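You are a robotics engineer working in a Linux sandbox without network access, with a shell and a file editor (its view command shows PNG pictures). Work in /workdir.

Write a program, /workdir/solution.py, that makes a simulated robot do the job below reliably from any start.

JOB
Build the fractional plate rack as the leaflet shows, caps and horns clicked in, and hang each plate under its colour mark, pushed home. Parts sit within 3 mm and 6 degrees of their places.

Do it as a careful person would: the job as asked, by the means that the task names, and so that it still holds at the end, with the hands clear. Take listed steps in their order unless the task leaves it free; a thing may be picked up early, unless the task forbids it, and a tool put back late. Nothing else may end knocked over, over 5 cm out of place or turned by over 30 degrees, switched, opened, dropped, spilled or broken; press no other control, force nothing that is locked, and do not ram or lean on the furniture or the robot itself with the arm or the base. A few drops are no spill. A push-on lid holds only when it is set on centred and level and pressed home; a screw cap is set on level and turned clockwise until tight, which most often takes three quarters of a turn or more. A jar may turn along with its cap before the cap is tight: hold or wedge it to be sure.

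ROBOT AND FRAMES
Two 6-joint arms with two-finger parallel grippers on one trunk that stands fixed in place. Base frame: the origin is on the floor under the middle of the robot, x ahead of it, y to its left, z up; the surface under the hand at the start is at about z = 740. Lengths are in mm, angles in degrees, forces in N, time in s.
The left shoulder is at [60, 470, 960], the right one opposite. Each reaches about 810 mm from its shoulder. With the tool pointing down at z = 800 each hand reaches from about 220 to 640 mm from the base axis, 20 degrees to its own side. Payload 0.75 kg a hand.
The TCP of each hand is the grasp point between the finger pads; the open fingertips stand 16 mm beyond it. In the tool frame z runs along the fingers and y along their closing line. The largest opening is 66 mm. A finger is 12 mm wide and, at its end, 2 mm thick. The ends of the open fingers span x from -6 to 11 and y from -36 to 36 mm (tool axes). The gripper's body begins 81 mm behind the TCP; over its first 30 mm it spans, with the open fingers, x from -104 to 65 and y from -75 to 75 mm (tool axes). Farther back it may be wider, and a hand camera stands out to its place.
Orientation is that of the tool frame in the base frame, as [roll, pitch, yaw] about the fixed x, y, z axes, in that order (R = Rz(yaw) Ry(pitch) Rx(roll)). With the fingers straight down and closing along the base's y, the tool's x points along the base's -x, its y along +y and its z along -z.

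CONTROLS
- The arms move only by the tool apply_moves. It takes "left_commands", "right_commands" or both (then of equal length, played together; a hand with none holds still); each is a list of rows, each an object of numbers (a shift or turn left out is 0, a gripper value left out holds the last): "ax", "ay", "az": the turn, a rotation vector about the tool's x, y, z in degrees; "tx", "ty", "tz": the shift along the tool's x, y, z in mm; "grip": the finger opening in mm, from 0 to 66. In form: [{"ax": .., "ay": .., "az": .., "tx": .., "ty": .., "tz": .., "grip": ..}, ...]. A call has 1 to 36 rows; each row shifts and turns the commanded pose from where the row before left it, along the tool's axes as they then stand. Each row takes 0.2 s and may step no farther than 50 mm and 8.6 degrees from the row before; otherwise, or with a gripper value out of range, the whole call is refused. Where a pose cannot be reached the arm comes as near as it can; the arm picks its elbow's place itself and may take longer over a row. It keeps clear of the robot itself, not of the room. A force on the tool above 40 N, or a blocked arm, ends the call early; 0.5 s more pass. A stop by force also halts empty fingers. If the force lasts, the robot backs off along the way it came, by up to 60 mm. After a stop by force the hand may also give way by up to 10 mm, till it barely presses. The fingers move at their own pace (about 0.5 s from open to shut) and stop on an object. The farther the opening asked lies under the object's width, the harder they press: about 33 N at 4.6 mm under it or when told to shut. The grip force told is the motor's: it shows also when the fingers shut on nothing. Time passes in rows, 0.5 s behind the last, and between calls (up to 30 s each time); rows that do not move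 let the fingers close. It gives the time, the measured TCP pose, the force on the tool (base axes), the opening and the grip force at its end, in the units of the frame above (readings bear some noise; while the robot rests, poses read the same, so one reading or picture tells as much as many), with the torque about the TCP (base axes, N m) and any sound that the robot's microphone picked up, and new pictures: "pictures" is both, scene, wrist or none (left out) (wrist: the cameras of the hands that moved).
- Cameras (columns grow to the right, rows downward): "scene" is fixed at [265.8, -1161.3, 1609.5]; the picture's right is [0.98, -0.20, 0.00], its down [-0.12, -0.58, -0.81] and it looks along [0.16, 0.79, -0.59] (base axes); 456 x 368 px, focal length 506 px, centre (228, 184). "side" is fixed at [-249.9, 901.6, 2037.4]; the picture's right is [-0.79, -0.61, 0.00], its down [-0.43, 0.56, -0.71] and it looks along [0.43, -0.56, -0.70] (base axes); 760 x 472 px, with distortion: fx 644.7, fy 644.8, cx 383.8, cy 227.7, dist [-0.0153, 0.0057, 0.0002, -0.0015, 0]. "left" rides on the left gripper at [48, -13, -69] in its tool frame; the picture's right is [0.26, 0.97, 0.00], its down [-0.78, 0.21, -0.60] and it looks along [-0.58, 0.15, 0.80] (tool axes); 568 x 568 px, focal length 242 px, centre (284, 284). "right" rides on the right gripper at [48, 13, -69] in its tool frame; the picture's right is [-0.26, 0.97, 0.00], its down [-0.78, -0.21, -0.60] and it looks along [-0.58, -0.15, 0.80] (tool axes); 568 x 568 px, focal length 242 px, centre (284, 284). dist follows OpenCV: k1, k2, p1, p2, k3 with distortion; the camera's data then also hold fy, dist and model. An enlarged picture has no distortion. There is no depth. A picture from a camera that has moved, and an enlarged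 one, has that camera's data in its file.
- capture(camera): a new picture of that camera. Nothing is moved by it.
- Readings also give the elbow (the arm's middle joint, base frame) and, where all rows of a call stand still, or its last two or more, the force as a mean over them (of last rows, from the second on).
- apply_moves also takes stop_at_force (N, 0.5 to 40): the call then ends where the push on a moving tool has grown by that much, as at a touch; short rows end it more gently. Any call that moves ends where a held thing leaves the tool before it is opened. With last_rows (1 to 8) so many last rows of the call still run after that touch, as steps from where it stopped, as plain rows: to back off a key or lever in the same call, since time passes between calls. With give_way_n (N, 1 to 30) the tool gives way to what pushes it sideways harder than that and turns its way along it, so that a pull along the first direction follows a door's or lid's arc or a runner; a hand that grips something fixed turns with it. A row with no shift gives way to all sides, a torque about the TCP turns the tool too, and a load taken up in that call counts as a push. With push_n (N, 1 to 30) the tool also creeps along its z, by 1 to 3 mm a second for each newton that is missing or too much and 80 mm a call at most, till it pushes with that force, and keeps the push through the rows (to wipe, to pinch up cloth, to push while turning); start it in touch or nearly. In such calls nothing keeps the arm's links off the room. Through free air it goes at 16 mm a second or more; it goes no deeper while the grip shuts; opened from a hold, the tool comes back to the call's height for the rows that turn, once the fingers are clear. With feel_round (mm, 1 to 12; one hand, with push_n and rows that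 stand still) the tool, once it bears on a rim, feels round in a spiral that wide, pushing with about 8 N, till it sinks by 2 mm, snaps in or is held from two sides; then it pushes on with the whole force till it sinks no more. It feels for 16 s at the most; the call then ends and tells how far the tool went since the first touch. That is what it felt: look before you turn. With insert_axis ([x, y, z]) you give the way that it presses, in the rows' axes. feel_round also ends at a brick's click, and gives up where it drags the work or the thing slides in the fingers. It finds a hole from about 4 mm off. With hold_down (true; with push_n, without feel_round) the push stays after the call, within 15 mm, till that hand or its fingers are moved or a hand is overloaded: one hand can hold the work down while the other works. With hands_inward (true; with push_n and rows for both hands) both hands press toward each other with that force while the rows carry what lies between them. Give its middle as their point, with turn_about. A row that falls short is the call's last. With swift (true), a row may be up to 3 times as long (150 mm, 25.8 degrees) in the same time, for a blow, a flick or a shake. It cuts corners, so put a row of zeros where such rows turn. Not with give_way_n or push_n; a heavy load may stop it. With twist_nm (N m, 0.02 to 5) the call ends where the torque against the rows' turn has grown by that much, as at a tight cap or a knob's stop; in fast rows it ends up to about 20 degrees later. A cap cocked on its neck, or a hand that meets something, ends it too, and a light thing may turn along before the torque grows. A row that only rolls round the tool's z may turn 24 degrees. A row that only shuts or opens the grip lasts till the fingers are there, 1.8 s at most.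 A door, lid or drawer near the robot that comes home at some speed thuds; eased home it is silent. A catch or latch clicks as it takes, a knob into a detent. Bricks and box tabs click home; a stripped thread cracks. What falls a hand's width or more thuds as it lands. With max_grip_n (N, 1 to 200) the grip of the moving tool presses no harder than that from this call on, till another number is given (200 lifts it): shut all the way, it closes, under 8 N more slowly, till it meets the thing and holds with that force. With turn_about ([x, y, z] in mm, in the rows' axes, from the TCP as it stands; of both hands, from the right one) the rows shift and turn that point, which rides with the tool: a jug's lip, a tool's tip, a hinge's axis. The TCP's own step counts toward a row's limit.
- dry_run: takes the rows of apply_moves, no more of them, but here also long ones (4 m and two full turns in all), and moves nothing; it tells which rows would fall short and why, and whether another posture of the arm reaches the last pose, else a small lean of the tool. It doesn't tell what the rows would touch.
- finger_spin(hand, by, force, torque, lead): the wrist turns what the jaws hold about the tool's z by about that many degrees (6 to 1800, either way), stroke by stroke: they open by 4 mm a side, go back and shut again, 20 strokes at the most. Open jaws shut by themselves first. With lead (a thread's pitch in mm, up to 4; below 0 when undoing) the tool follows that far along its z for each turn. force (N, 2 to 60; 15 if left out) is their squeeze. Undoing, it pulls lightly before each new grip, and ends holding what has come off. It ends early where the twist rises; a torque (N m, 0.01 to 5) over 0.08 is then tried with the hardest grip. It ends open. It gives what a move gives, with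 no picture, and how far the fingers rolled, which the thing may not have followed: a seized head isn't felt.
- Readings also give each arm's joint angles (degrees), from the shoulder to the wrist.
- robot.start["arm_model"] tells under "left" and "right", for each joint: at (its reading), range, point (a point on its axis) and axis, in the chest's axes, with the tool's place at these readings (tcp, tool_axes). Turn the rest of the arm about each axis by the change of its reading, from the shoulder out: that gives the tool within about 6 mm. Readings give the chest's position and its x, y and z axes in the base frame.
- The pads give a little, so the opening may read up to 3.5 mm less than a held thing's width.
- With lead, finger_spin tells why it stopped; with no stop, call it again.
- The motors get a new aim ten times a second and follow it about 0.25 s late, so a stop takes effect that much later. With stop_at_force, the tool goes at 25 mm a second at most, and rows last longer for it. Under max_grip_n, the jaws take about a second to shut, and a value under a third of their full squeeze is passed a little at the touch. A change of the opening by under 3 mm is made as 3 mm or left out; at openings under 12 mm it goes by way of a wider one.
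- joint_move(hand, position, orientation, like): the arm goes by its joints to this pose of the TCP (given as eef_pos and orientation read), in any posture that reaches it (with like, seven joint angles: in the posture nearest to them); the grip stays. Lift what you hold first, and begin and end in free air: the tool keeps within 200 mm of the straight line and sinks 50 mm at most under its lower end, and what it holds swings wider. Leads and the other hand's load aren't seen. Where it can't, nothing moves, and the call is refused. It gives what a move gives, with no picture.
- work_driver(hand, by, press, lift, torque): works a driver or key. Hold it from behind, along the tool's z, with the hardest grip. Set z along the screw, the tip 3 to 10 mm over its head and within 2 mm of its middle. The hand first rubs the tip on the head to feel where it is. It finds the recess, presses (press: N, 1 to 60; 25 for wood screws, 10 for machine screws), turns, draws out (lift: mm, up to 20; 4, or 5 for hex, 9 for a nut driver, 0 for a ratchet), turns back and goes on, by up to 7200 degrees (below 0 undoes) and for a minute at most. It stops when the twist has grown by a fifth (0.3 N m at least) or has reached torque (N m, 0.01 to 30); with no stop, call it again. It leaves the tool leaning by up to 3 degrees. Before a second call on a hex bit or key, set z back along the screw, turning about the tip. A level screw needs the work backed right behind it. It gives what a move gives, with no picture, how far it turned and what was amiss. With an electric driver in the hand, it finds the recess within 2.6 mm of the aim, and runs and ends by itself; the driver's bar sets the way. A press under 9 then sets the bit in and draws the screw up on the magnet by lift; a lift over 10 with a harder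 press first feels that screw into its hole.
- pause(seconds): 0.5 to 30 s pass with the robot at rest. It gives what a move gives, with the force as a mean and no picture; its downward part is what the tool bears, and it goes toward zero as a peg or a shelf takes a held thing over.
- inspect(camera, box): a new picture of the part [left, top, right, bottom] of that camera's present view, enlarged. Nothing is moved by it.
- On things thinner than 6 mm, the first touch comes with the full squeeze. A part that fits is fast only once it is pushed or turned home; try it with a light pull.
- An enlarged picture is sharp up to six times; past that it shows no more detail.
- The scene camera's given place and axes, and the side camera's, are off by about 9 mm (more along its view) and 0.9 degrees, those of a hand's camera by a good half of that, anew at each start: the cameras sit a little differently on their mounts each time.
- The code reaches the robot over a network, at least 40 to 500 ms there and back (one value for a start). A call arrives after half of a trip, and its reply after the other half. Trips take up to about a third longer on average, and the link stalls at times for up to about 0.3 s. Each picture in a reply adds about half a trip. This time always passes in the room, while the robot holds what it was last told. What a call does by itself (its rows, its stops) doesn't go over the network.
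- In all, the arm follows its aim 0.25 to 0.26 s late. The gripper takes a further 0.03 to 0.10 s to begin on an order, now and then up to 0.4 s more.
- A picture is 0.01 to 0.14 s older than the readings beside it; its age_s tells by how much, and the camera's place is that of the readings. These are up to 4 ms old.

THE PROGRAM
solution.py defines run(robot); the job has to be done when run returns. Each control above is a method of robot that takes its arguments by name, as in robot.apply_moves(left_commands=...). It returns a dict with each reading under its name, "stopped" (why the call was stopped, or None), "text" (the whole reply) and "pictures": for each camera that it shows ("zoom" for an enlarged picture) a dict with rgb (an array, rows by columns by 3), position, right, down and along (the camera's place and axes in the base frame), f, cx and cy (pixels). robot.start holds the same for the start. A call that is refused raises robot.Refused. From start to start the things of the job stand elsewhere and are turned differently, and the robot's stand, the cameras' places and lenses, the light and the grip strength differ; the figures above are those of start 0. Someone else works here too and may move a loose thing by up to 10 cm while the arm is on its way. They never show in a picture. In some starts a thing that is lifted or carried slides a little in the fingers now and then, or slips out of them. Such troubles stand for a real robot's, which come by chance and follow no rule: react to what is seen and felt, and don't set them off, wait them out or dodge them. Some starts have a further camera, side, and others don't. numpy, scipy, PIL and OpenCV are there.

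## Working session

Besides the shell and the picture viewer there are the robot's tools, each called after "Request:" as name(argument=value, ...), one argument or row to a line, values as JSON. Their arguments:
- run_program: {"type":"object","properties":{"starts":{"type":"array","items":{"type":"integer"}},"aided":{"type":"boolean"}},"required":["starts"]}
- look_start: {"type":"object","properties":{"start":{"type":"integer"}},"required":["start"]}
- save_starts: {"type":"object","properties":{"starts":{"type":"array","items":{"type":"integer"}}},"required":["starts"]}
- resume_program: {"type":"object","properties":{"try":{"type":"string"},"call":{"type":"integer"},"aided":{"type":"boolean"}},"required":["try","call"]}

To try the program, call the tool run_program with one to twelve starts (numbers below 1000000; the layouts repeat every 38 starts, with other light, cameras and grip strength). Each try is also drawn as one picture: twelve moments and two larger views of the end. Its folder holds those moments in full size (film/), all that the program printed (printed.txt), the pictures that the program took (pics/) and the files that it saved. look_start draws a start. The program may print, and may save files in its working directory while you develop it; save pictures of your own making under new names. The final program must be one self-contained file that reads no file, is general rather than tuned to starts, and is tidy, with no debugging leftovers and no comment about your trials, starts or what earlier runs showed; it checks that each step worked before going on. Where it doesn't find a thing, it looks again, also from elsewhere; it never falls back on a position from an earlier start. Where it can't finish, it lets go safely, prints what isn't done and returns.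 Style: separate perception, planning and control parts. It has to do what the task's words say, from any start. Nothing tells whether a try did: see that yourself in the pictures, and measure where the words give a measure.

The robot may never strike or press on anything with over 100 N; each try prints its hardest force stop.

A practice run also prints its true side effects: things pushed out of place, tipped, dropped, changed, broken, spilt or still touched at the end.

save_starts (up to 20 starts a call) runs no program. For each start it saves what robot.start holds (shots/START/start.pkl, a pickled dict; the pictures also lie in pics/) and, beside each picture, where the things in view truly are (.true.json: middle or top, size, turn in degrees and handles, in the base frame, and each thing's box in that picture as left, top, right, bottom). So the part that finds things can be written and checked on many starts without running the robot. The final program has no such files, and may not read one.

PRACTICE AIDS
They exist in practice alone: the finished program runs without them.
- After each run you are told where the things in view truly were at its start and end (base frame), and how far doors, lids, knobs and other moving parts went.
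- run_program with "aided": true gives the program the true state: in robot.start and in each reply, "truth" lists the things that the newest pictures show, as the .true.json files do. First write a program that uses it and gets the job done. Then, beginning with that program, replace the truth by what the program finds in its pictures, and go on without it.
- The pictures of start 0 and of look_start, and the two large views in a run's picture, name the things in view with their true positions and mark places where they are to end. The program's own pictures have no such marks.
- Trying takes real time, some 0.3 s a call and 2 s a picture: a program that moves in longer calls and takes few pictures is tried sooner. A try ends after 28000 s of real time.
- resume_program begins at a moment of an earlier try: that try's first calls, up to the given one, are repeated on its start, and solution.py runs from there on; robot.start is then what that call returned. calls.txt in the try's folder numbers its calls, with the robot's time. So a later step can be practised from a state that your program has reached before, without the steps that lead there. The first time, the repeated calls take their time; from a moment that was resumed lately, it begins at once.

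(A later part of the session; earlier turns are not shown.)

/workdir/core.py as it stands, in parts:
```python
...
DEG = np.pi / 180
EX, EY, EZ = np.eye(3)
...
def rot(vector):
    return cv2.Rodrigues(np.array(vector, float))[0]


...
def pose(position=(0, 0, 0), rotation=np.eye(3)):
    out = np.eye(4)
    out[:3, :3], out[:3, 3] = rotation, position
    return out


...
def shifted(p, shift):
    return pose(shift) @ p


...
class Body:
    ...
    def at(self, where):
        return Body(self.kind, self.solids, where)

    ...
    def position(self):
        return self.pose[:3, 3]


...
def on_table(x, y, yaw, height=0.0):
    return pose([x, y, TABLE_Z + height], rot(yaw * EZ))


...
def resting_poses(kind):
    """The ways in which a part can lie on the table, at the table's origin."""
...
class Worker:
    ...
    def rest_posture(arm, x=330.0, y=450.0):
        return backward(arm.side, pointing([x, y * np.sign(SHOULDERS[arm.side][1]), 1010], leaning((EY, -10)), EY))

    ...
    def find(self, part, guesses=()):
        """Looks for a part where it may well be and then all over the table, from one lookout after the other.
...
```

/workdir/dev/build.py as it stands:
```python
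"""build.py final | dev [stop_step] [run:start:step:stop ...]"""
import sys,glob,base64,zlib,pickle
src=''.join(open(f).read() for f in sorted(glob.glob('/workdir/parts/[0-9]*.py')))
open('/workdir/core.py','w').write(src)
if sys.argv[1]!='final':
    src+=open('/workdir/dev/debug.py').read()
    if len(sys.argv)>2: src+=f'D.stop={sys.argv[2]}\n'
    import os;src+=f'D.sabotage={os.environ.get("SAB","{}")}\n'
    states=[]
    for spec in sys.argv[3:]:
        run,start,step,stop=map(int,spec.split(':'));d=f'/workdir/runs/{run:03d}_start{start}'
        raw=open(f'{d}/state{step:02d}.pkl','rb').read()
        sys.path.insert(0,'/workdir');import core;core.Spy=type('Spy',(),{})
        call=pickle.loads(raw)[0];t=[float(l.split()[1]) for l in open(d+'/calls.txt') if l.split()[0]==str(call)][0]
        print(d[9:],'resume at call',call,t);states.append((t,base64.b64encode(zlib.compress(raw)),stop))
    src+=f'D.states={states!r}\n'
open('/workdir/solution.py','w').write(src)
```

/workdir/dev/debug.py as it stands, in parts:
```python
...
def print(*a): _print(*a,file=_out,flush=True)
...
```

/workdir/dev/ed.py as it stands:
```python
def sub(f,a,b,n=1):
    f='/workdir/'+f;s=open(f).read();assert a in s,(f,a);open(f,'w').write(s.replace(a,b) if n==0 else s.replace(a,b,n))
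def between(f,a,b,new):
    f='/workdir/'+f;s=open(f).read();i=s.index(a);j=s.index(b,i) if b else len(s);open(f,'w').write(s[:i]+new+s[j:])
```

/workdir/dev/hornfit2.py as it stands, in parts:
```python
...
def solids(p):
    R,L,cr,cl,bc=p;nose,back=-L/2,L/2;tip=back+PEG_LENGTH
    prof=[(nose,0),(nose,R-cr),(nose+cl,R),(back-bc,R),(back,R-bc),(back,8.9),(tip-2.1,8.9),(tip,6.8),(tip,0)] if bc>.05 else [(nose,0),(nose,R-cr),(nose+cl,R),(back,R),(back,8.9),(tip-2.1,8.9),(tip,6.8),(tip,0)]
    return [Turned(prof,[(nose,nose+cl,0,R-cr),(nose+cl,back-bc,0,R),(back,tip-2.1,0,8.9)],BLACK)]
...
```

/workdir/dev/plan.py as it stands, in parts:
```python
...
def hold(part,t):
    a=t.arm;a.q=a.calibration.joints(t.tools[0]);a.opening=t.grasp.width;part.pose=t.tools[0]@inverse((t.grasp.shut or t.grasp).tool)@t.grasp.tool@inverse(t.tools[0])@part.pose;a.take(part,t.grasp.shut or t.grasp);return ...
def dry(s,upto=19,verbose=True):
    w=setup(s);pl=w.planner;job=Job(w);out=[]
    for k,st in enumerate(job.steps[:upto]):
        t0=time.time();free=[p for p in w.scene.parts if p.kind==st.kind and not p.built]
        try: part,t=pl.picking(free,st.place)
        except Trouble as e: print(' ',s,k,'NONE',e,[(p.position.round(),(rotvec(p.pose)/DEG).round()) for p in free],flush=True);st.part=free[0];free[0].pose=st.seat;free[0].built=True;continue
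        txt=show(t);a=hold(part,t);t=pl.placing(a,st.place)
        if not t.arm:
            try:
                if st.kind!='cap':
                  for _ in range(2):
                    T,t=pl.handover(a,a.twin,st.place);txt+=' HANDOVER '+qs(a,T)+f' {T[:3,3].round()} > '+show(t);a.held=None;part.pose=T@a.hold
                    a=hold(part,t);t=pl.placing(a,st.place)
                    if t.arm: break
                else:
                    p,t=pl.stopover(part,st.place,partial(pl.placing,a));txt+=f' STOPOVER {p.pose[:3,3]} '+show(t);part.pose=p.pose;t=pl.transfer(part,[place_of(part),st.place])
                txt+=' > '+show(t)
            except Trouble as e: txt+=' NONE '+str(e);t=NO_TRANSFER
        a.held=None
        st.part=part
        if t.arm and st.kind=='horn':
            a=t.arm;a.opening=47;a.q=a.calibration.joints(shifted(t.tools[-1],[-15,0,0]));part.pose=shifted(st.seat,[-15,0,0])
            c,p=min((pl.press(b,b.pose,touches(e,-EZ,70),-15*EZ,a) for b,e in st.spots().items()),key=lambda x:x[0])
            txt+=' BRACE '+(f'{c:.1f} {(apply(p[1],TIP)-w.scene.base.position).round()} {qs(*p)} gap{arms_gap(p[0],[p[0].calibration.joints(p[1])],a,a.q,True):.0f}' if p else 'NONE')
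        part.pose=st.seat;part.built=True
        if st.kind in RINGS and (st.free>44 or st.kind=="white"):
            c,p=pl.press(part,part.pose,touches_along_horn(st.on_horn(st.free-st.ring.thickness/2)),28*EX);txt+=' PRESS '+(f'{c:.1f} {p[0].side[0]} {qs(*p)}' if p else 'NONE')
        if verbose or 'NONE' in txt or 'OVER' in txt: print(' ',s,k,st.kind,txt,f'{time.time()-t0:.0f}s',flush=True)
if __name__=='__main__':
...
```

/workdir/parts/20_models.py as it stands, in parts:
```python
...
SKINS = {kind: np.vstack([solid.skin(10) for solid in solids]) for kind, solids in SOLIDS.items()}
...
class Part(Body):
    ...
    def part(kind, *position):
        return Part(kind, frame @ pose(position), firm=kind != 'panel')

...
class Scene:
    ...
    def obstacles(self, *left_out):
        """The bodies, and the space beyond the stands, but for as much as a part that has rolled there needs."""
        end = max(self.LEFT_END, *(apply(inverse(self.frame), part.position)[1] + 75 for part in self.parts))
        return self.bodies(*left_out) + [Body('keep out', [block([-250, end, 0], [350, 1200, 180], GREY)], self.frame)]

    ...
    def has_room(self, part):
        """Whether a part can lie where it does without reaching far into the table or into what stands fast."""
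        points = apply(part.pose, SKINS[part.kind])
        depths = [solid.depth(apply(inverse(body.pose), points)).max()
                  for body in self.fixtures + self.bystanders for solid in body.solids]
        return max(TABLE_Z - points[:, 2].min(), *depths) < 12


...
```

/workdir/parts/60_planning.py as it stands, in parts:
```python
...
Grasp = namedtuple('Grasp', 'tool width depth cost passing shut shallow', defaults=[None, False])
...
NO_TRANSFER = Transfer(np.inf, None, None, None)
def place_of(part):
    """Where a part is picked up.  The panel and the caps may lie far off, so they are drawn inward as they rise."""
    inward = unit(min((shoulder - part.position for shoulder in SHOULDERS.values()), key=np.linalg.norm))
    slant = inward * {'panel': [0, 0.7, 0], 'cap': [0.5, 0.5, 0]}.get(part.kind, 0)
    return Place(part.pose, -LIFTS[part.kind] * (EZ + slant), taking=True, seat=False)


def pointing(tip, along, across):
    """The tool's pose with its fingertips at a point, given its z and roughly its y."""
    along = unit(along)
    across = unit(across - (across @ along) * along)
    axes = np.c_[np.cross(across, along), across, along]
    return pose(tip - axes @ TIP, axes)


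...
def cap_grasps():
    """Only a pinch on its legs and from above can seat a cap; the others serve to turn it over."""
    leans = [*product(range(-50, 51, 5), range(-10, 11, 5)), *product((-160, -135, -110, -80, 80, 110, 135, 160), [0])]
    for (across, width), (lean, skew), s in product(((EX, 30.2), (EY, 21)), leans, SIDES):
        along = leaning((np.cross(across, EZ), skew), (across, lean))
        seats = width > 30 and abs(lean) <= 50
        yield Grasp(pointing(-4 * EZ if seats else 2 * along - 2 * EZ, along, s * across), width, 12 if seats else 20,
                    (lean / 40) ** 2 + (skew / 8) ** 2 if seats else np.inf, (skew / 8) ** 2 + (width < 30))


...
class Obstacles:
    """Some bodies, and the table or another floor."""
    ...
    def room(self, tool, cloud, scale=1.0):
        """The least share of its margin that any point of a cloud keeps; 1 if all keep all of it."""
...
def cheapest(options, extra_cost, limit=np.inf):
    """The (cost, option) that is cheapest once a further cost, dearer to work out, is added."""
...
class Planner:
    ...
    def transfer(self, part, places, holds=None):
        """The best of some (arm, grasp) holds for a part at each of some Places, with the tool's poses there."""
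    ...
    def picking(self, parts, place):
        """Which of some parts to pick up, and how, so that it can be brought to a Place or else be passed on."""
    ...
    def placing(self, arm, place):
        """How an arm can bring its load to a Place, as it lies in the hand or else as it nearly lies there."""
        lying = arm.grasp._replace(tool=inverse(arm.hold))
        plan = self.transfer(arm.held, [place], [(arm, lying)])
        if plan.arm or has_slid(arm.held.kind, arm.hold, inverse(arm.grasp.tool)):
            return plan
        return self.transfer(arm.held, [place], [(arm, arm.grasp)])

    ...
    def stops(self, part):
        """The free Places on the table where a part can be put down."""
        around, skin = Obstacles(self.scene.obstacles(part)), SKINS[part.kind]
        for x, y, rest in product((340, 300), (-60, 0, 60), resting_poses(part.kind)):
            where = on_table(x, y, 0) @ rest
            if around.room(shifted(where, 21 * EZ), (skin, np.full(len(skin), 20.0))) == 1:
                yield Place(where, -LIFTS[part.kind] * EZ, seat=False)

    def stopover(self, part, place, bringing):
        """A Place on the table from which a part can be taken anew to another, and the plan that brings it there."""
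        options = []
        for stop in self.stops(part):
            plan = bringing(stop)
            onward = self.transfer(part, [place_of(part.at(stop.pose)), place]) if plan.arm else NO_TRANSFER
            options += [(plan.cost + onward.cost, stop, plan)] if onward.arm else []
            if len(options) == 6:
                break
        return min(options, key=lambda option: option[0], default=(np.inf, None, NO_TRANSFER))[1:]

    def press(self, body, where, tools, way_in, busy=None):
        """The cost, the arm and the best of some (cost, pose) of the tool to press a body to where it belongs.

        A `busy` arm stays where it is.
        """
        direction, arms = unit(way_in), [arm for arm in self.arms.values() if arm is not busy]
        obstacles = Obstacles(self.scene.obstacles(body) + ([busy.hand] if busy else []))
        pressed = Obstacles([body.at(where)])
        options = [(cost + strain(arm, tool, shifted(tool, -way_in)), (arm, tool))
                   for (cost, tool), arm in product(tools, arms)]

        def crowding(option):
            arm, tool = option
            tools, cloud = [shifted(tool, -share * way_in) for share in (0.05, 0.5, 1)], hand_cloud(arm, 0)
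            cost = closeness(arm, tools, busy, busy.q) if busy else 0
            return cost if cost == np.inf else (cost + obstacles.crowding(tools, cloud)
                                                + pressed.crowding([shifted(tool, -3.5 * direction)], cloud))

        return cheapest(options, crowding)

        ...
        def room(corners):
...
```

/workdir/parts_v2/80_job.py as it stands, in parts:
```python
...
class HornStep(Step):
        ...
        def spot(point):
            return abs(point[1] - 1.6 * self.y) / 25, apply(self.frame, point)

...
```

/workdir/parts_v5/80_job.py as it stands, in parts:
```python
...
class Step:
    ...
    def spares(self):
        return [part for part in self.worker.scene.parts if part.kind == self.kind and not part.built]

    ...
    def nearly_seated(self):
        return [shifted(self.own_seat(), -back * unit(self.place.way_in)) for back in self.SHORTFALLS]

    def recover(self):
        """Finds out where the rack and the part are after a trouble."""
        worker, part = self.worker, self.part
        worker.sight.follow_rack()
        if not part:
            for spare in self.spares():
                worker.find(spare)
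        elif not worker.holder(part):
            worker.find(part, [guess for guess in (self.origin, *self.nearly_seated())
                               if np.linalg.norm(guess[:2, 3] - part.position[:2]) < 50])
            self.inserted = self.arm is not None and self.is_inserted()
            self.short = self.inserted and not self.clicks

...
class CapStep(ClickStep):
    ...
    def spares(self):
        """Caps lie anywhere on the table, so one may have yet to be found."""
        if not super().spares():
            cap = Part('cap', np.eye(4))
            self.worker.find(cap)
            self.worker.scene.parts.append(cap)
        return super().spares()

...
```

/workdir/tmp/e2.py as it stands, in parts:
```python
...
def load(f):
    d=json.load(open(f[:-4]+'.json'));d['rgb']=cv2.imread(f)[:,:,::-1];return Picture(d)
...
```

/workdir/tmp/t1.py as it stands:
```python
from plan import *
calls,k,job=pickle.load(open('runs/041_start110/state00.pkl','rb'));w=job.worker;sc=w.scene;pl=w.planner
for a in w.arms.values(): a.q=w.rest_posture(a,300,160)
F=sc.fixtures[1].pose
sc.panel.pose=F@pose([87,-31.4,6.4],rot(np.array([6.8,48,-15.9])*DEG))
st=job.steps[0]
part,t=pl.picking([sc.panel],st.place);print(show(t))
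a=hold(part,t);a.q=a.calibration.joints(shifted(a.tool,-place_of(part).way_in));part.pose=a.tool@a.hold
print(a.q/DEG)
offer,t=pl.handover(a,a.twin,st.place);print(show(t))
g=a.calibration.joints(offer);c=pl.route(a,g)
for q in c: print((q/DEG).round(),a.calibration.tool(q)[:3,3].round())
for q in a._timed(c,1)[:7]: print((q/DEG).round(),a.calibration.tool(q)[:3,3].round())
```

```bash
cd /workdir && cat > tmp/e1.py <<'EOF'
from ed import *
between('parts/60_planning.py', "    def stopover(self, part, place, bringing):", "    def press(self, body, where", '''    def stopover(self, part, place, bringing):
        """A Place on the table from which a part can be taken anew to another, and the plan that brings it there.

        A part that has to be turned far may need a second stop on the same spot.
        """
        stops = list(self.stops(part))
        options = [(plan.cost, (stop, plan)) for stop, plan in zip(stops, map(bringing, stops))]

        def onward(stop, goal):
            return self.transfer(part, [place_of(part.at(stop.pose)), goal]).cost

        def by_second_stop(option):
            seconds = [stop for stop in stops if np.allclose(stop.pose[:2, 3], option[0].pose[:2, 3])]
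            return cheapest([(onward(option[0], stop), stop) for stop in seconds], lambda stop: onward(stop, place))[0]

        return (cheapest(options, lambda option: onward(option[0], place))[1]
                or cheapest(sorted(options, key=lambda option: option[0])[:8], by_second_stop)[1] or (None, NO_TRANSFER))

''')
sub('parts/60_planning.py', "(-60, 0, 60), resting_poses(part.kind)):", "(-60, 0, 60), resting_poses(part.kind)[::3]):")
sub('parts/80_job.py', """            worker.find(part, [guess for guess in (self.origin, *self.nearly_seated())
                               if np.linalg.norm(guess[:2, 3] - part.position[:2]) < 50])
""", """            guesses = self.nearly_seated() + ([] if self.kind == 'cap' else [self.origin])
            worker.find(part, [guess for guess in guesses if np.linalg.norm(guess[:2, 3] - part.position[:2]) < 50])
""")
sub('parts/20_models.py', "*depths) < 12", "*depths) < min(part.solids[0].radius / 3.5, 12)")
EOF
./py tmp/e1.py && ./py dev/build.py dev 19 && cat > tmp/t2.py <<'EOF'
from plan import *
calls,k,job=pickle.load(open('runs/041_start106/state02.pkl','rb'));w=job.worker;sc=w.scene;pl=w.planner
F=sc.fixtures[1].pose
st=job.steps[2];part=st.spares()[0]
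rng=np.random.default_rng(int(sys.argv[1]))
rests=resting_poses('cap')
for n in range(8):
    for a in w.arms.values(): a.q=w.rest_posture(a);a.held=None
    rest=rests[[18,6,24,18][n%4]]
    while True:
        part.pose=on_table(rng.uniform(230,650),rng.uniform(-500,100),rng.uniform(0,6.3))@rest
        if n==0: part.pose=F@pose([-185.7,-323.3,3.9],rot(np.array([115.6,137.6,-0.6])*DEG))
        if Obstacles(sc.obstacles(part)).room(shifted(part.pose,21*EZ),(SKINS['cap'],np.full(len(SKINS['cap']),20.)))==1: break
    t0=time.time();txt=f'{part.position.round()} {part.pose[:3,2].round(1)}'
    try:
        for it in range(4):
            _,t=pl.picking([part],st.place);a=hold(part,t);txt+=f' pick {t.cost:.1f}{a.side[0]}'
            t=pl.placing(a,st.place)
            if t.arm: txt+=f' SEAT {t.cost:.1f}';break
            p,t=pl.stopover(part,st.place,partial(pl.placing,a));txt+=f' stop {p.pose[:3,3]} {p.pose[:3,2].round(1)} {t.cost:.1f}';part.pose=p.pose;a.held=None
    except Exception as e: txt+=' FAIL '+repr(e)
    print(txt,f'{time.time()-t0:.0f}s',flush=True)
EOF
(timeout 560 ./py tmp/t2.py 1 > tmp/o1 &  timeout 560 ./py tmp/t2.py 2 > tmp/o2; wait); cat tmp/o1 tmp/o2
```

```text
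[ 308. -296.  744.] [-0. -0. -1.] pick 1.0r stop [340. -60. 744.] [ 0. -0. -1.] 0.9 pick 16.7l stop [340.   60.  750.5] [ 0. -1.  0.] 4.6 pick 3.2r SEAT 2.2 160s
[242. -48. 750.] [-0.2  1.   0. ] pick 0.1l stop [340.   60.  750.5] [-1.  0.  0.] 0.1 pick 2.6r SEAT 1.8 49s
[368. -27. 755.] [-0.3  0.9  0. ] pick 8.7l stop [340.   0. 751.] [0. 0. 1.] 4.2 pick 0.1r SEAT 0.1 45s
[ 315. -343.  744.] [-0. -0. -1.] pick 2.6r stop [340.  60. 744.] [ 0. -0. -1.] 1.9 pick 17.1l stop [340.   60.  750.5] [ 0. -1.  0.] 4.6 pick 3.2r SEAT 2.2 165s
[ 348. -209.  744.] [-0. -0. -1.] pick 17.5r stop [340.  -60.  750.5] [0. 1. 0.] 4.5 pick 7.2l SEAT 6.5 37s
[ 346. -404.  750.] [-0.2 -1.   0. ] pick 3.1r SEAT 2.6 1s
[ 308. -296.  744.] [-0. -0. -1.] pick 1.0r stop [340. -60. 744.] [ 0. -0. -1.] 0.9 pick 16.7l stop [340.   60.  750.5] [ 0. -1.  0.] 4.6 pick 3.2r SEAT 2.2 158s
[ 269. -140.  750.] [-1.   0.1  0. ] pick 0.3r stop [340.    0.  750.5] [-1.  0.  0.] 0.1 pick 2.8r SEAT 1.8 47s
[ 309. -467.  755.] [-0.2  1.   0. ] pick 7.8r stop [340.   0. 751.] [0. 0. 1.] 2.1 pick 0.1r SEAT 0.1 50s
[364.  55. 744.] [ 0.  0. -1.] pick 16.1l stop [340.   60.  750.5] [ 0. -1.  0.] 4.6 pick 3.2r SEAT 2.2 39s
[ 521. -436.  744.] [ 0. -0. -1.] pick 0.9r stop [340. -60. 744.] [ 0. -0. -1.] 0.9 pick 16.7l stop [340.   60.  750.5] [ 0. -1.  0.] 4.6 pick 3.2r SEAT 2.2 160s
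[315.  31. 750.] [-0.9  0.4  0. ] pick 4.2r SEAT 2.2 0s
[ 372. -186.  755.] [0.2 1.  0. ] pick 8.7r stop [340.   0. 751.] [0. 0. 1.] 3.4 pick 0.2r SEAT 0.1 46s
```

```bash
cd /workdir && cat > tmp/e1.py <<'EOF'
from ed import *
sub('parts/60_planning.py', """        yield Grasp(pointing(-4 * EZ if seats else 2 * along - 2 * EZ, along, s * across), width, 12 if seats else 20,
""", """        tip = -4 * EZ if seats else along - 3.5 * EZ if width > 30 else 2 * along - 2 * EZ
        yield Grasp(pointing(tip, along, s * across), width, 12 if seats else 20,
""")
EOF
./py tmp/e1.py && ./py dev/build.py dev 19 && sed -i 's/range(8)/range(5)/' tmp/t2.py && (timeout 560 ./py tmp/t2.py 1 > tmp/o1 &  timeout 560 ./py tmp/t2.py 2 > tmp/o2; wait); cat tmp/o1 tmp/o2
```

```text
[ 308. -296.  744.] [-0. -0. -1.] pick 0.9r stop [340. -60. 744.] [ 0. -0. -1.] 0.9 pick 5.6l stop [340.   60.  750.5] [ 0. -1.  0.] 3.3 pick 3.2r SEAT 2.2 153s
[242. -48. 750.] [-0.2  1.   0. ] pick 0.1l stop [340.   60.  750.5] [-1.  0.  0.] 0.1 pick 2.6r SEAT 1.8 49s
[368. -27. 755.] [-0.3  0.9  0. ] pick 8.7l stop [340.   0. 751.] [0. 0. 1.] 4.2 pick 0.1r SEAT 0.1 46s
[ 315. -343.  744.] [-0. -0. -1.] pick 2.6r stop [340.  60. 744.] [ 0. -0. -1.] 1.9 pick 5.9l stop [340.   60.  750.5] [ 0. -1.  0.] 3.3 pick 3.2r SEAT 2.2 151s
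[ 348. -209.  744.] [-0. -0. -1.] pick 6.3r stop [340.  -60.  750.5] [0. 1. 0.] 3.1 pick 7.2l SEAT 6.5 34s
[ 308. -296.  744.] [-0. -0. -1.] pick 0.9r stop [340. -60. 744.] [ 0. -0. -1.] 0.9 pick 5.6l stop [340.   60.  750.5] [ 0. -1.  0.] 3.3 pick 3.2r SEAT 2.2 151s
[ 269. -140.  750.] [-1.   0.1  0. ] pick 0.3r stop [340.    0.  750.5] [-1.  0.  0.] 0.1 pick 2.8r SEAT 1.8 46s
[ 309. -467.  755.] [-0.2  1.   0. ] pick 7.8r stop [340.   0. 751.] [0. 0. 1.] 2.1 pick 0.1r SEAT 0.1 53s
[364.  55. 744.] [ 0.  0. -1.] pick 4.9l stop [340.   60.  750.5] [ 0. -1.  0.] 3.3 pick 3.2r SEAT 2.2 35s
[ 521. -436.  744.] [ 0. -0. -1.] pick 0.9r stop [340. -60. 744.] [ 0. -0. -1.] 0.9 pick 5.6l stop [340.   60.  750.5] [ 0. -1.  0.] 3.3 pick 3.2r SEAT 2.2 147s
```

```bash
cd /workdir && ./py dev/build.py dev 19 && grep -n "D.sabotage" solution.py | tail -2 && python3 -c "print([(s,s%38) for s in (115,119,121,125,127,131)])"; ls runs | tail -3
```

```text
2718:    D.drop=D.rng.uniform(25,85) if D.rng.random()<D.sabotage.get(step.kind,0) and not step.part else None
2757:D.sabotage={}
[(115, 1), (119, 5), (121, 7), (125, 11), (127, 13), (131, 17)]
041_start110
041_start112
042_start110
```

Request:
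run_program(
  starts=[115,119,121,125,127,131,133,139],
  aided=true,
)

```text
start 115: the program ran to its end; ended at 0 s after 0 calls; force stops 0; side effects: none; picture: runs/043_start115/film.png
truly, at the start (base frame, mm): plywood back panel middle [643.0, -133.0, 790.0], turned -88.0 degrees; rubber bumper middle [415.0, -512.0, 779.0], turned -90.0 degrees; orange eighth-kilo plate middle [415.0, 143.0, 788.0], turned -90.0 degrees; orange eighth-kilo plate middle [487.0, 143.0, 788.0], turned -90.0 degrees; orange eighth-kilo plate middle [451.0, 263.0, 788.0], turned -90.0 degrees; orange eighth-kilo plate middle [523.0, 263.0, 788.0], turned -90.0 degrees; rubber bumper middle [451.0, -512.0, 779.0], turned -90.0 degrees; teal quarter-kilo plate middle [451.0, 142.0, 792.0], turned -90.0 degrees; teal quarter-kilo plate middle [559.0, 142.0, 792.0], turned -90.0 degrees; teal quarter-kilo plate middle [415.0, 262.0, 792.0], turned -90.0 degrees; teal quarter-kilo plate middle [559.0, 262.0, 792.0], turned -90.0 degrees; rubber bumper middle [487.0, -511.0, 779.0], turned -90.0 degrees; white half-kilo plate middle [523.0, 142.0, 796.0], turned -90.0 degrees; white half-kilo plate middle [487.0, 262.0, 796.0], turned -90.0 degrees; channel cap middle [324.0, -557.0, 747.0], turned 123.0 degrees; channel cap middle [344.0, -285.0, 747.0], turned -2.0 degrees
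truly, at the end (base frame, mm): plywood back panel middle [643.0, -133.0, 790.0], turned -88.0 degrees; rubber bumper middle [415.0, -512.0, 779.0], turned -90.0 degrees; orange eighth-kilo plate middle [415.0, 143.0, 788.0], turned -90.0 degrees; orange eighth-kilo plate middle [487.0, 143.0, 788.0], turned -90.0 degrees; orange eighth-kilo plate middle [451.0, 263.0, 788.0], turned -90.0 degrees; orange eighth-kilo plate middle [523.0, 263.0, 788.0], turned -90.0 degrees; rubber bumper middle [451.0, -512.0, 779.0], turned -90.0 degrees; teal quarter-kilo plate middle [451.0, 142.0, 792.0], turned -90.0 degrees; teal quarter-kilo plate middle [559.0, 142.0, 792.0], turned -90.0 degrees; teal quarter-kilo plate middle [415.0, 262.0, 792.0], turned -90.0 degrees; teal quarter-kilo plate middle [559.0, 262.0, 792.0], turned -90.0 degrees; rubber bumper middle [487.0, -511.0, 779.0], turned -90.0 degrees; white half-kilo plate middle [523.0, 142.0, 796.0], turned -90.0 degrees; white half-kilo plate middle [487.0, 262.0, 796.0], turned -90.0 degrees; channel cap middle [324.0, -557.0, 747.0], turned 123.0 degrees; channel cap middle [344.0, -285.0, 747.0], turned -2.0 degrees
CRASH ValueError('operands could not be broadcast together with shapes (11,) (10,) ') 0

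start 119: the program ran to its end; ended at 0 s after 0 calls; force stops 0; side effects: none; picture: runs/043_start119/film.png
truly, at the start (base frame, mm): plywood back panel middle [595.0, -20.0, 796.0], turned -90.0 degrees; rubber bumper middle [415.0, -412.0, 779.0], turned -90.0 degrees; orange eighth-kilo plate middle [415.0, 243.0, 788.0], turned -90.0 degrees; orange eighth-kilo plate middle [487.0, 243.0, 788.0], turned -90.0 degrees; orange eighth-kilo plate middle [451.0, 363.0, 788.0], turned -90.0 degrees; orange eighth-kilo plate middle [523.0, 363.0, 788.0], turned -90.0 degrees; rubber bumper middle [451.0, -412.0, 779.0], turned -90.0 degrees; teal quarter-kilo plate middle [451.0, 242.0, 792.0], turned -90.0 degrees; teal quarter-kilo plate middle [559.0, 242.0, 792.0], turned -90.0 degrees; teal quarter-kilo plate middle [415.0, 362.0, 792.0], turned -90.0 degrees; teal quarter-kilo plate middle [559.0, 362.0, 792.0], turned -90.0 degrees; rubber bumper middle [487.0, -412.0, 779.0], turned -90.0 degrees; white half-kilo plate middle [523.0, 242.0, 796.0], turned -90.0 degrees; white half-kilo plate middle [487.0, 362.0, 796.0], turned -90.0 degrees; channel cap middle [502.0, -493.0, 747.0], turned 50.0 degrees; channel cap middle [246.0, -277.0, 747.0], turned -172.0 degrees
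truly, at the end (base frame, mm): plywood back panel middle [595.0, -20.0, 796.0], turned -90.0 degrees; rubber bumper middle [415.0, -412.0, 779.0], turned -90.0 degrees; orange eighth-kilo plate middle [415.0, 243.0, 788.0], turned -90.0 degrees; orange eighth-kilo plate middle [487.0, 243.0, 788.0], turned -90.0 degrees; orange eighth-kilo plate middle [451.0, 363.0, 788.0], turned -90.0 degrees; orange eighth-kilo plate middle [523.0, 363.0, 788.0], turned -90.0 degrees; rubber bumper middle [451.0, -412.0, 779.0], turned -90.0 degrees; teal quarter-kilo plate middle [451.0, 242.0, 792.0], turned -90.0 degrees; teal quarter-kilo plate middle [559.0, 242.0, 792.0], turned -90.0 degrees; teal quarter-kilo plate middle [415.0, 362.0, 792.0], turned -90.0 degrees; teal quarter-kilo plate middle [559.0, 362.0, 792.0], turned -90.0 degrees; rubber bumper middle [487.0, -412.0, 779.0], turned -90.0 degrees; white half-kilo plate middle [523.0, 242.0, 796.0], turned -90.0 degrees; white half-kilo plate middle [487.0, 362.0, 796.0], turned -90.0 degrees; channel cap middle [502.0, -493.0, 747.0], turned 50.0 degrees; channel cap middle [246.0, -277.0, 747.0], turned -172.0 degrees
CRASH ValueError('operands could not be broadcast together with shapes (8,) (7,) ') 0

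start 121: the program ran to its end; ended at 0 s after 0 calls; force stops 0; side effects: none; picture: runs/043_start121/film.png
truly, at the start (base frame, mm): plywood back panel middle [595.0, -20.0, 796.0], turned -90.0 degrees; rubber bumper middle [415.0, -412.0, 779.0], turned -90.0 degrees; orange eighth-kilo plate middle [415.0, 243.0, 788.0], turned -90.0 degrees; orange eighth-kilo plate middle [487.0, 243.0, 788.0], turned -90.0 degrees; orange eighth-kilo plate middle [451.0, 363.0, 788.0], turned -90.0 degrees; orange eighth-kilo plate middle [523.0, 363.0, 788.0], turned -90.0 degrees; rubber bumper middle [451.0, -412.0, 779.0], turned -90.0 degrees; teal quarter-kilo plate middle [451.0, 242.0, 792.0], turned -90.0 degrees; teal quarter-kilo plate middle [559.0, 242.0, 792.0], turned -90.0 degrees; teal quarter-kilo plate middle [415.0, 362.0, 792.0], turned -90.0 degrees; teal quarter-kilo plate middle [559.0, 362.0, 792.0], turned -90.0 degrees; rubber bumper middle [487.0, -412.0, 779.0], turned -90.0 degrees; white half-kilo plate middle [523.0, 242.0, 796.0], turned -90.0 degrees; white half-kilo plate middle [487.0, 362.0, 796.0], turned -90.0 degrees; channel cap middle [307.0, -9.0, 747.0], turned 97.0 degrees; channel cap middle [371.0, -237.0, 747.0], turned 86.0 degrees
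truly, at the end (base frame, mm): plywood back panel middle [595.0, -20.0, 796.0], turned -90.0 degrees; rubber bumper middle [415.0, -412.0, 779.0], turned -90.0 degrees; orange eighth-kilo plate middle [415.0, 243.0, 788.0], turned -90.0 degrees; orange eighth-kilo plate middle [487.0, 243.0, 788.0], turned -90.0 degrees; orange eighth-kilo plate middle [451.0, 363.0, 788.0], turned -90.0 degrees; orange eighth-kilo plate middle [523.0, 363.0, 788.0], turned -90.0 degrees; rubber bumper middle [451.0, -412.0, 779.0], turned -90.0 degrees; teal quarter-kilo plate middle [451.0, 242.0, 792.0], turned -90.0 degrees; teal quarter-kilo plate middle [559.0, 242.0, 792.0], turned -90.0 degrees; teal quarter-kilo plate middle [415.0, 362.0, 792.0], turned -90.0 degrees; teal quarter-kilo plate middle [559.0, 362.0, 792.0], turned -90.0 degrees; rubber bumper middle [487.0, -412.0, 779.0], turned -90.0 degrees; white half-kilo plate middle [523.0, 242.0, 796.0], turned -90.0 degrees; white half-kilo plate middle [487.0, 362.0, 796.0], turned -90.0 degrees; channel cap middle [307.0, -9.0, 747.0], turned 97.0 degrees; channel cap middle [371.0, -237.0, 747.0], turned 86.0 degrees
CRASH ValueError('operands could not be broadcast together with shapes (7,) (6,) ') 0

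start 125: the program ran to its end; ended at 0 s after 0 calls; force stops 0; side effects: none; picture: runs/043_start125/film.png
truly, at the start (base frame, mm): plywood back panel middle [595.0, -20.0, 796.0], turned -90.0 degrees; rubber bumper middle [415.0, -412.0, 779.0], turned -90.0 degrees; orange eighth-kilo plate middle [415.0, 243.0, 788.0], turned -90.0 degrees; orange eighth-kilo plate middle [487.0, 243.0, 788.0], turned -90.0 degrees; orange eighth-kilo plate middle [451.0, 363.0, 788.0], turned -90.0 degrees; orange eighth-kilo plate middle [523.0, 363.0, 788.0], turned -90.0 degrees; rubber bumper middle [451.0, -412.0, 779.0], turned -90.0 degrees; teal quarter-kilo plate middle [451.0, 242.0, 792.0], turned -90.0 degrees; teal quarter-kilo plate middle [559.0, 242.0, 792.0], turned -90.0 degrees; teal quarter-kilo plate middle [415.0, 362.0, 792.0], turned -90.0 degrees; teal quarter-kilo plate middle [559.0, 362.0, 792.0], turned -90.0 degrees; rubber bumper middle [487.0, -411.0, 779.0], turned -90.0 degrees; white half-kilo plate middle [523.0, 242.0, 796.0], turned -90.0 degrees; white half-kilo plate middle [487.0, 362.0, 796.0], turned -90.0 degrees; channel cap middle [281.0, -261.0, 747.0], turned -1.0 degrees; channel cap middle [476.0, -273.0, 747.0], turned -176.0 degrees
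truly, at the end (base frame, mm): plywood back panel middle [595.0, -20.0, 796.0], turned -90.0 degrees; rubber bumper middle [415.0, -412.0, 779.0], turned -90.0 degrees; orange eighth-kilo plate middle [415.0, 243.0, 788.0], turned -90.0 degrees; orange eighth-kilo plate middle [487.0, 243.0, 788.0], turned -90.0 degrees; orange eighth-kilo plate middle [451.0, 363.0, 788.0], turned -90.0 degrees; orange eighth-kilo plate middle [523.0, 363.0, 788.0], turned -90.0 degrees; rubber bumper middle [451.0, -412.0, 779.0], turned -90.0 degrees; teal quarter-kilo plate middle [451.0, 242.0, 792.0], turned -90.0 degrees; teal quarter-kilo plate middle [559.0, 242.0, 792.0], turned -90.0 degrees; teal quarter-kilo plate middle [415.0, 362.0, 792.0], turned -90.0 degrees; teal quarter-kilo plate middle [559.0, 362.0, 792.0], turned -90.0 degrees; rubber bumper middle [487.0, -411.0, 779.0], turned -90.0 degrees; white half-kilo plate middle [523.0, 242.0, 796.0], turned -90.0 degrees; white half-kilo plate middle [487.0, 362.0, 796.0], turned -90.0 degrees; channel cap middle [281.0, -261.0, 747.0], turned -1.0 degrees; channel cap middle [476.0, -273.0, 747.0], turned -176.0 degrees
CRASH ValueError('operands could not be broadcast together with shapes (6,) (5,) ') 0

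start 127: the program ran to its end; ended at 0 s after 0 calls; force stops 0; side effects: none; picture: runs/043_start127/film.png
truly, at the start (base frame, mm): plywood back panel middle [595.0, -20.0, 796.0], turned -90.0 degrees; rubber bumper middle [415.0, -412.0, 779.0], turned -90.0 degrees; orange eighth-kilo plate middle [415.0, 243.0, 788.0], turned -90.0 degrees; orange eighth-kilo plate middle [487.0, 243.0, 788.0], turned -90.0 degrees; orange eighth-kilo plate middle [451.0, 363.0, 788.0], turned -90.0 degrees; orange eighth-kilo plate middle [523.0, 363.0, 788.0], turned -90.0 degrees; rubber bumper middle [451.0, -412.0, 779.0], turned -90.0 degrees; teal quarter-kilo plate middle [451.0, 242.0, 792.0], turned -90.0 degrees; teal quarter-kilo plate middle [559.0, 242.0, 792.0], turned -90.0 degrees; teal quarter-kilo plate middle [415.0, 362.0, 792.0], turned -90.0 degrees; teal quarter-kilo plate middle [559.0, 362.0, 792.0], turned -90.0 degrees; rubber bumper middle [487.0, -411.0, 779.0], turned -90.0 degrees; white half-kilo plate middle [523.0, 242.0, 796.0], turned -90.0 degrees; white half-kilo plate middle [487.0, 362.0, 796.0], turned -90.0 degrees; channel cap middle [351.0, -435.0, 747.0], turned -146.0 degrees; channel cap middle [209.0, -268.0, 747.0], turned -152.0 degrees
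truly, at the end (base frame, mm): plywood back panel middle [595.0, -20.0, 796.0], turned -90.0 degrees; rubber bumper middle [415.0, -412.0, 779.0], turned -90.0 degrees; orange eighth-kilo plate middle [415.0, 243.0, 788.0], turned -90.0 degrees; orange eighth-kilo plate middle [487.0, 243.0, 788.0], turned -90.0 degrees; orange eighth-kilo plate middle [451.0, 363.0, 788.0], turned -90.0 degrees; orange eighth-kilo plate middle [523.0, 363.0, 788.0], turned -90.0 degrees; rubber bumper middle [451.0, -412.0, 779.0], turned -90.0 degrees; teal quarter-kilo plate middle [451.0, 242.0, 792.0], turned -90.0 degrees; teal quarter-kilo plate middle [559.0, 242.0, 792.0], turned -90.0 degrees; teal quarter-kilo plate middle [415.0, 362.0, 792.0], turned -90.0 degrees; teal quarter-kilo plate middle [559.0, 362.0, 792.0], turned -90.0 degrees; rubber bumper middle [487.0, -411.0, 779.0], turned -90.0 degrees; white half-kilo plate middle [523.0, 242.0, 796.0], turned -90.0 degrees; white half-kilo plate middle [487.0, 362.0, 796.0], turned -90.0 degrees; channel cap middle [351.0, -435.0, 747.0], turned -146.0 degrees; channel cap middle [209.0, -268.0, 747.0], turned -152.0 degrees
CRASH ValueError('operands could not be broadcast together with shapes (10,) (9,) ') 0

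start 131: the program ran to its end; ended at 0 s after 0 calls; force stops 0; side effects: none; picture: runs/043_start131/film.png
truly, at the start (base frame, mm): plywood back panel middle [595.0, -20.0, 796.0], turned -90.0 degrees; rubber bumper middle [415.0, -412.0, 779.0], turned -90.0 degrees; orange eighth-kilo plate middle [415.0, 243.0, 788.0], turned -90.0 degrees; orange eighth-kilo plate middle [487.0, 243.0, 788.0], turned -90.0 degrees; orange eighth-kilo plate middle [451.0, 363.0, 788.0], turned -90.0 degrees; orange eighth-kilo plate middle [523.0, 363.0, 788.0], turned -90.0 degrees; rubber bumper middle [451.0, -412.0, 779.0], turned -90.0 degrees; teal quarter-kilo plate middle [451.0, 242.0, 792.0], turned -90.0 degrees; teal quarter-kilo plate middle [559.0, 242.0, 792.0], turned -90.0 degrees; teal quarter-kilo plate middle [415.0, 362.0, 792.0], turned -90.0 degrees; teal quarter-kilo plate middle [559.0, 362.0, 792.0], turned -90.0 degrees; rubber bumper middle [487.0, -412.0, 779.0], turned -90.0 degrees; white half-kilo plate middle [523.0, 242.0, 796.0], turned -90.0 degrees; white half-kilo plate middle [487.0, 362.0, 796.0], turned -90.0 degrees; channel cap middle [365.0, -63.0, 747.0], turned -34.0 degrees; channel cap middle [359.0, -221.0, 747.0], turned 71.0 degrees
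truly, at the end (base frame, mm): plywood back panel middle [595.0, -20.0, 796.0], turned -90.0 degrees; rubber bumper middle [415.0, -412.0, 779.0], turned -90.0 degrees; orange eighth-kilo plate middle [415.0, 243.0, 788.0], turned -90.0 degrees; orange eighth-kilo plate middle [487.0, 243.0, 788.0], turned -90.0 degrees; orange eighth-kilo plate middle [451.0, 363.0, 788.0], turned -90.0 degrees; orange eighth-kilo plate middle [523.0, 363.0, 788.0], turned -90.0 degrees; rubber bumper middle [451.0, -412.0, 779.0], turned -90.0 degrees; teal quarter-kilo plate middle [451.0, 242.0, 792.0], turned -90.0 degrees; teal quarter-kilo plate middle [559.0, 242.0, 792.0], turned -90.0 degrees; teal quarter-kilo plate middle [415.0, 362.0, 792.0], turned -90.0 degrees; teal quarter-kilo plate middle [559.0, 362.0, 792.0], turned -90.0 degrees; rubber bumper middle [487.0, -412.0, 779.0], turned -90.0 degrees; white half-kilo plate middle [523.0, 242.0, 796.0], turned -90.0 degrees; white half-kilo plate middle [487.0, 362.0, 796.0], turned -90.0 degrees; channel cap middle [365.0, -63.0, 747.0], turned -34.0 degrees; channel cap middle [359.0, -221.0, 747.0], turned 71.0 degrees
CRASH ValueError('operands could not be broadcast together with shapes (8,) (7,) ') 0

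start 133: the program ran to its end; ended at 0 s after 0 calls; force stops 0; side effects: none; picture: runs/043_start133/film.png
truly, at the start (base frame, mm): plywood back panel middle [595.0, -70.0, 796.0], turned -90.0 degrees; rubber bumper middle [415.0, -462.0, 779.0], turned -90.0 degrees; orange eighth-kilo plate middle [415.0, 193.0, 788.0], turned -90.0 degrees; orange eighth-kilo plate middle [487.0, 193.0, 788.0], turned -90.0 degrees; orange eighth-kilo plate middle [451.0, 313.0, 788.0], turned -90.0 degrees; orange eighth-kilo plate middle [523.0, 313.0, 788.0], turned -90.0 degrees; rubber bumper middle [451.0, -462.0, 779.0], turned -90.0 degrees; teal quarter-kilo plate middle [451.0, 192.0, 792.0], turned -90.0 degrees; teal quarter-kilo plate middle [559.0, 192.0, 792.0], turned -90.0 degrees; teal quarter-kilo plate middle [415.0, 312.0, 792.0], turned -90.0 degrees; teal quarter-kilo plate middle [559.0, 312.0, 792.0], turned -90.0 degrees; rubber bumper middle [487.0, -461.0, 779.0], turned -90.0 degrees; white half-kilo plate middle [523.0, 192.0, 796.0], turned -90.0 degrees; white half-kilo plate middle [487.0, 312.0, 796.0], turned -90.0 degrees; channel cap middle [666.0, -349.0, 747.0], turned 54.0 degrees; channel cap middle [355.0, -175.0, 747.0], turned 55.0 degrees
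truly, at the end (base frame, mm): plywood back panel middle [595.0, -70.0, 796.0], turned -90.0 degrees; rubber bumper middle [415.0, -462.0, 779.0], turned -90.0 degrees; orange eighth-kilo plate middle [415.0, 193.0, 788.0], turned -90.0 degrees; orange eighth-kilo plate middle [487.0, 193.0, 788.0], turned -90.0 degrees; orange eighth-kilo plate middle [451.0, 313.0, 788.0], turned -90.0 degrees; orange eighth-kilo plate middle [523.0, 313.0, 788.0], turned -90.0 degrees; rubber bumper middle [451.0, -462.0, 779.0], turned -90.0 degrees; teal quarter-kilo plate middle [451.0, 192.0, 792.0], turned -90.0 degrees; teal quarter-kilo plate middle [559.0, 192.0, 792.0], turned -90.0 degrees; teal quarter-kilo plate middle [415.0, 312.0, 792.0], turned -90.0 degrees; teal quarter-kilo plate middle [559.0, 312.0, 792.0], turned -90.0 degrees; rubber bumper middle [487.0, -461.0, 779.0], turned -90.0 degrees; white half-kilo plate middle [523.0, 192.0, 796.0], turned -90.0 degrees; white half-kilo plate middle [487.0, 312.0, 796.0], turned -90.0 degrees; channel cap middle [666.0, -349.0, 747.0], turned 54.0 degrees; channel cap middle [355.0, -175.0, 747.0], turned 55.0 degrees
CRASH ValueError('operands could not be broadcast together with shapes (10,) (9,) ') 0

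start 139: the program ran to its end; ended at 0 s after 0 calls; force stops 0; side effects: none; picture: runs/043_start139/film.png
truly, at the start (base frame, mm): plywood back panel middle [595.0, -120.0, 796.0], turned -90.0 degrees; rubber bumper middle [415.0, -512.0, 779.0], turned -90.0 degrees; orange eighth-kilo plate middle [415.0, 143.0, 788.0], turned -90.0 degrees; orange eighth-kilo plate middle [487.0, 143.0, 788.0], turned -90.0 degrees; orange eighth-kilo plate middle [451.0, 263.0, 788.0], turned -90.0 degrees; orange eighth-kilo plate middle [523.0, 263.0, 788.0], turned -90.0 degrees; rubber bumper middle [451.0, -512.0, 779.0], turned -90.0 degrees; teal quarter-kilo plate middle [451.0, 142.0, 792.0], turned -90.0 degrees; teal quarter-kilo plate middle [559.0, 142.0, 792.0], turned -90.0 degrees; teal quarter-kilo plate middle [415.0, 262.0, 792.0], turned -90.0 degrees; teal quarter-kilo plate middle [559.0, 262.0, 792.0], turned -90.0 degrees; rubber bumper middle [487.0, -512.0, 779.0], turned -90.0 degrees; white half-kilo plate middle [523.0, 142.0, 796.0], turned -90.0 degrees; white half-kilo plate middle [487.0, 262.0, 796.0], turned -90.0 degrees; channel cap middle [357.0, -139.0, 747.0], turned 72.0 degrees; channel cap middle [603.0, -607.0, 747.0], turned -62.0 degrees
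truly, at the end (base frame, mm): plywood back panel middle [595.0, -120.0, 796.0], turned -90.0 degrees; rubber bumper middle [415.0, -512.0, 779.0], turned -90.0 degrees; orange eighth-kilo plate middle [415.0, 143.0, 788.0], turned -90.0 degrees; orange eighth-kilo plate middle [487.0, 143.0, 788.0], turned -90.0 degrees; orange eighth-kilo plate middle [451.0, 263.0, 788.0], turned -90.0 degrees; orange eighth-kilo plate middle [523.0, 263.0, 788.0], turned -90.0 degrees; rubber bumper middle [451.0, -512.0, 779.0], turned -90.0 degrees; teal quarter-kilo plate middle [451.0, 142.0, 792.0], turned -90.0 degrees; teal quarter-kilo plate middle [559.0, 142.0, 792.0], turned -90.0 degrees; teal quarter-kilo plate middle [415.0, 262.0, 792.0], turned -90.0 degrees; teal quarter-kilo plate middle [559.0, 262.0, 792.0], turned -90.0 degrees; rubber bumper middle [487.0, -512.0, 779.0], turned -90.0 degrees; white half-kilo plate middle [523.0, 142.0, 796.0], turned -90.0 degrees; white half-kilo plate middle [487.0, 262.0, 796.0], turned -90.0 degrees; channel cap middle [357.0, -139.0, 747.0], turned 72.0 degrees; channel cap middle [603.0, -607.0, 747.0], turned -62.0 degrees
CRASH ValueError('operands could not be broadcast together with shapes (14,) (13,) ') 0
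```

```bash
cd /workdir && cat > tmp/e1.py <<'EOF'
from ed import *
between('parts/50_control.py', "        length = np.r_[0, np.cumsum(1e-6", "        speed = np.ones", '''        rows = np.maximum.reduce([
            np.linalg.norm(steps[:, :3], axis=1) / self.ROW_SHIFT, np.linalg.norm(steps[:, 3:], axis=1) / self.ROW_TURN,
            abs(np.diff(dense, axis=0)).max(1) / (1.5 * self.ROW_TURN)])
        length = np.r_[0, np.cumsum(1e-6 + rows / pace)]
''')
EOF
./py tmp/e1.py && ./py dev/build.py dev 19 && ./py tmp/t1.py && sed -n '/def _timed/,/def _play/p' parts/50_control.py
```

```text
13.5 l w49 44,21,33,-36z0.6,-0.2,-0.7
[-38.18  63.98  35.15  17.74  41.84 -32.37]
1.7 r w12 77,68,72,-31z-0.4,0.8,-0.4
[-38.  64.  35.  18.  42. -32.] [653.  57. 842.]
[-38.  41.  47.  15.  53. -28.] [ 611.   86. 1012.]
[-43.  17.  88.   5.  49. -15.] [449. 121. 971.]
[-43.  17.  88.   5.  49. -15.] [449. 121. 971.]
[-38.  63.  36.  18.  42. -32.] [652.  58. 847.]
[-38.  62.  36.  17.  43. -32.] [651.  58. 858.]
[-38.  60.  37.  17.  43. -32.] [649.  59. 869.]
[-38.  59.  38.  17.  44. -31.] [648.  61. 881.]
[-38.  57.  39.  17.  45. -31.] [645.  62. 893.]
[-38.  56.  40.  17.  46. -31.] [643.  64. 906.]
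[-38.  54.  40.  16.  47. -30.] [640.  66. 920.]
    def _timed(self, corners, pace):
        """A joint path cut into rows, eased in and out.

        It is slow where the elbow is nearly straight, since the joints' friction then reads as a large force.
        """
        dense = sampled(corners)
        pace = np.clip((np.sin(np.minimum(dense[1:, 2] - ELBOW_OFFSET, 1)) / 0.8) ** 2, min(pace, 0.25), pace)
        tools = [forward(self.side, q) for q in dense]
        steps = np.array([difference(b, a) for a, b in zip(tools, tools[1:])])
        rows = np.maximum.reduce([
            np.linalg.norm(steps[:, :3], axis=1) / self.ROW_SHIFT, np.linalg.norm(steps[:, 3:], axis=1) / self.ROW_TURN,
            abs(np.diff(dense, axis=0)).max(1) / (1.5 * self.ROW_TURN)])
        length = np.r_[0, np.cumsum(1e-6 + rows / pace)]
        speed = np.ones(int(length[-1] + 2.5))
        speed[0], speed[-2:] = 0.5, (0.5, 0.2)
        times = np.cumsum(speed) * length[-1] / speed.sum()
        return np.array([np.interp(times, length, angles) for angles in dense.T]).T

    def _play(self, path, grip=None, **options):
```

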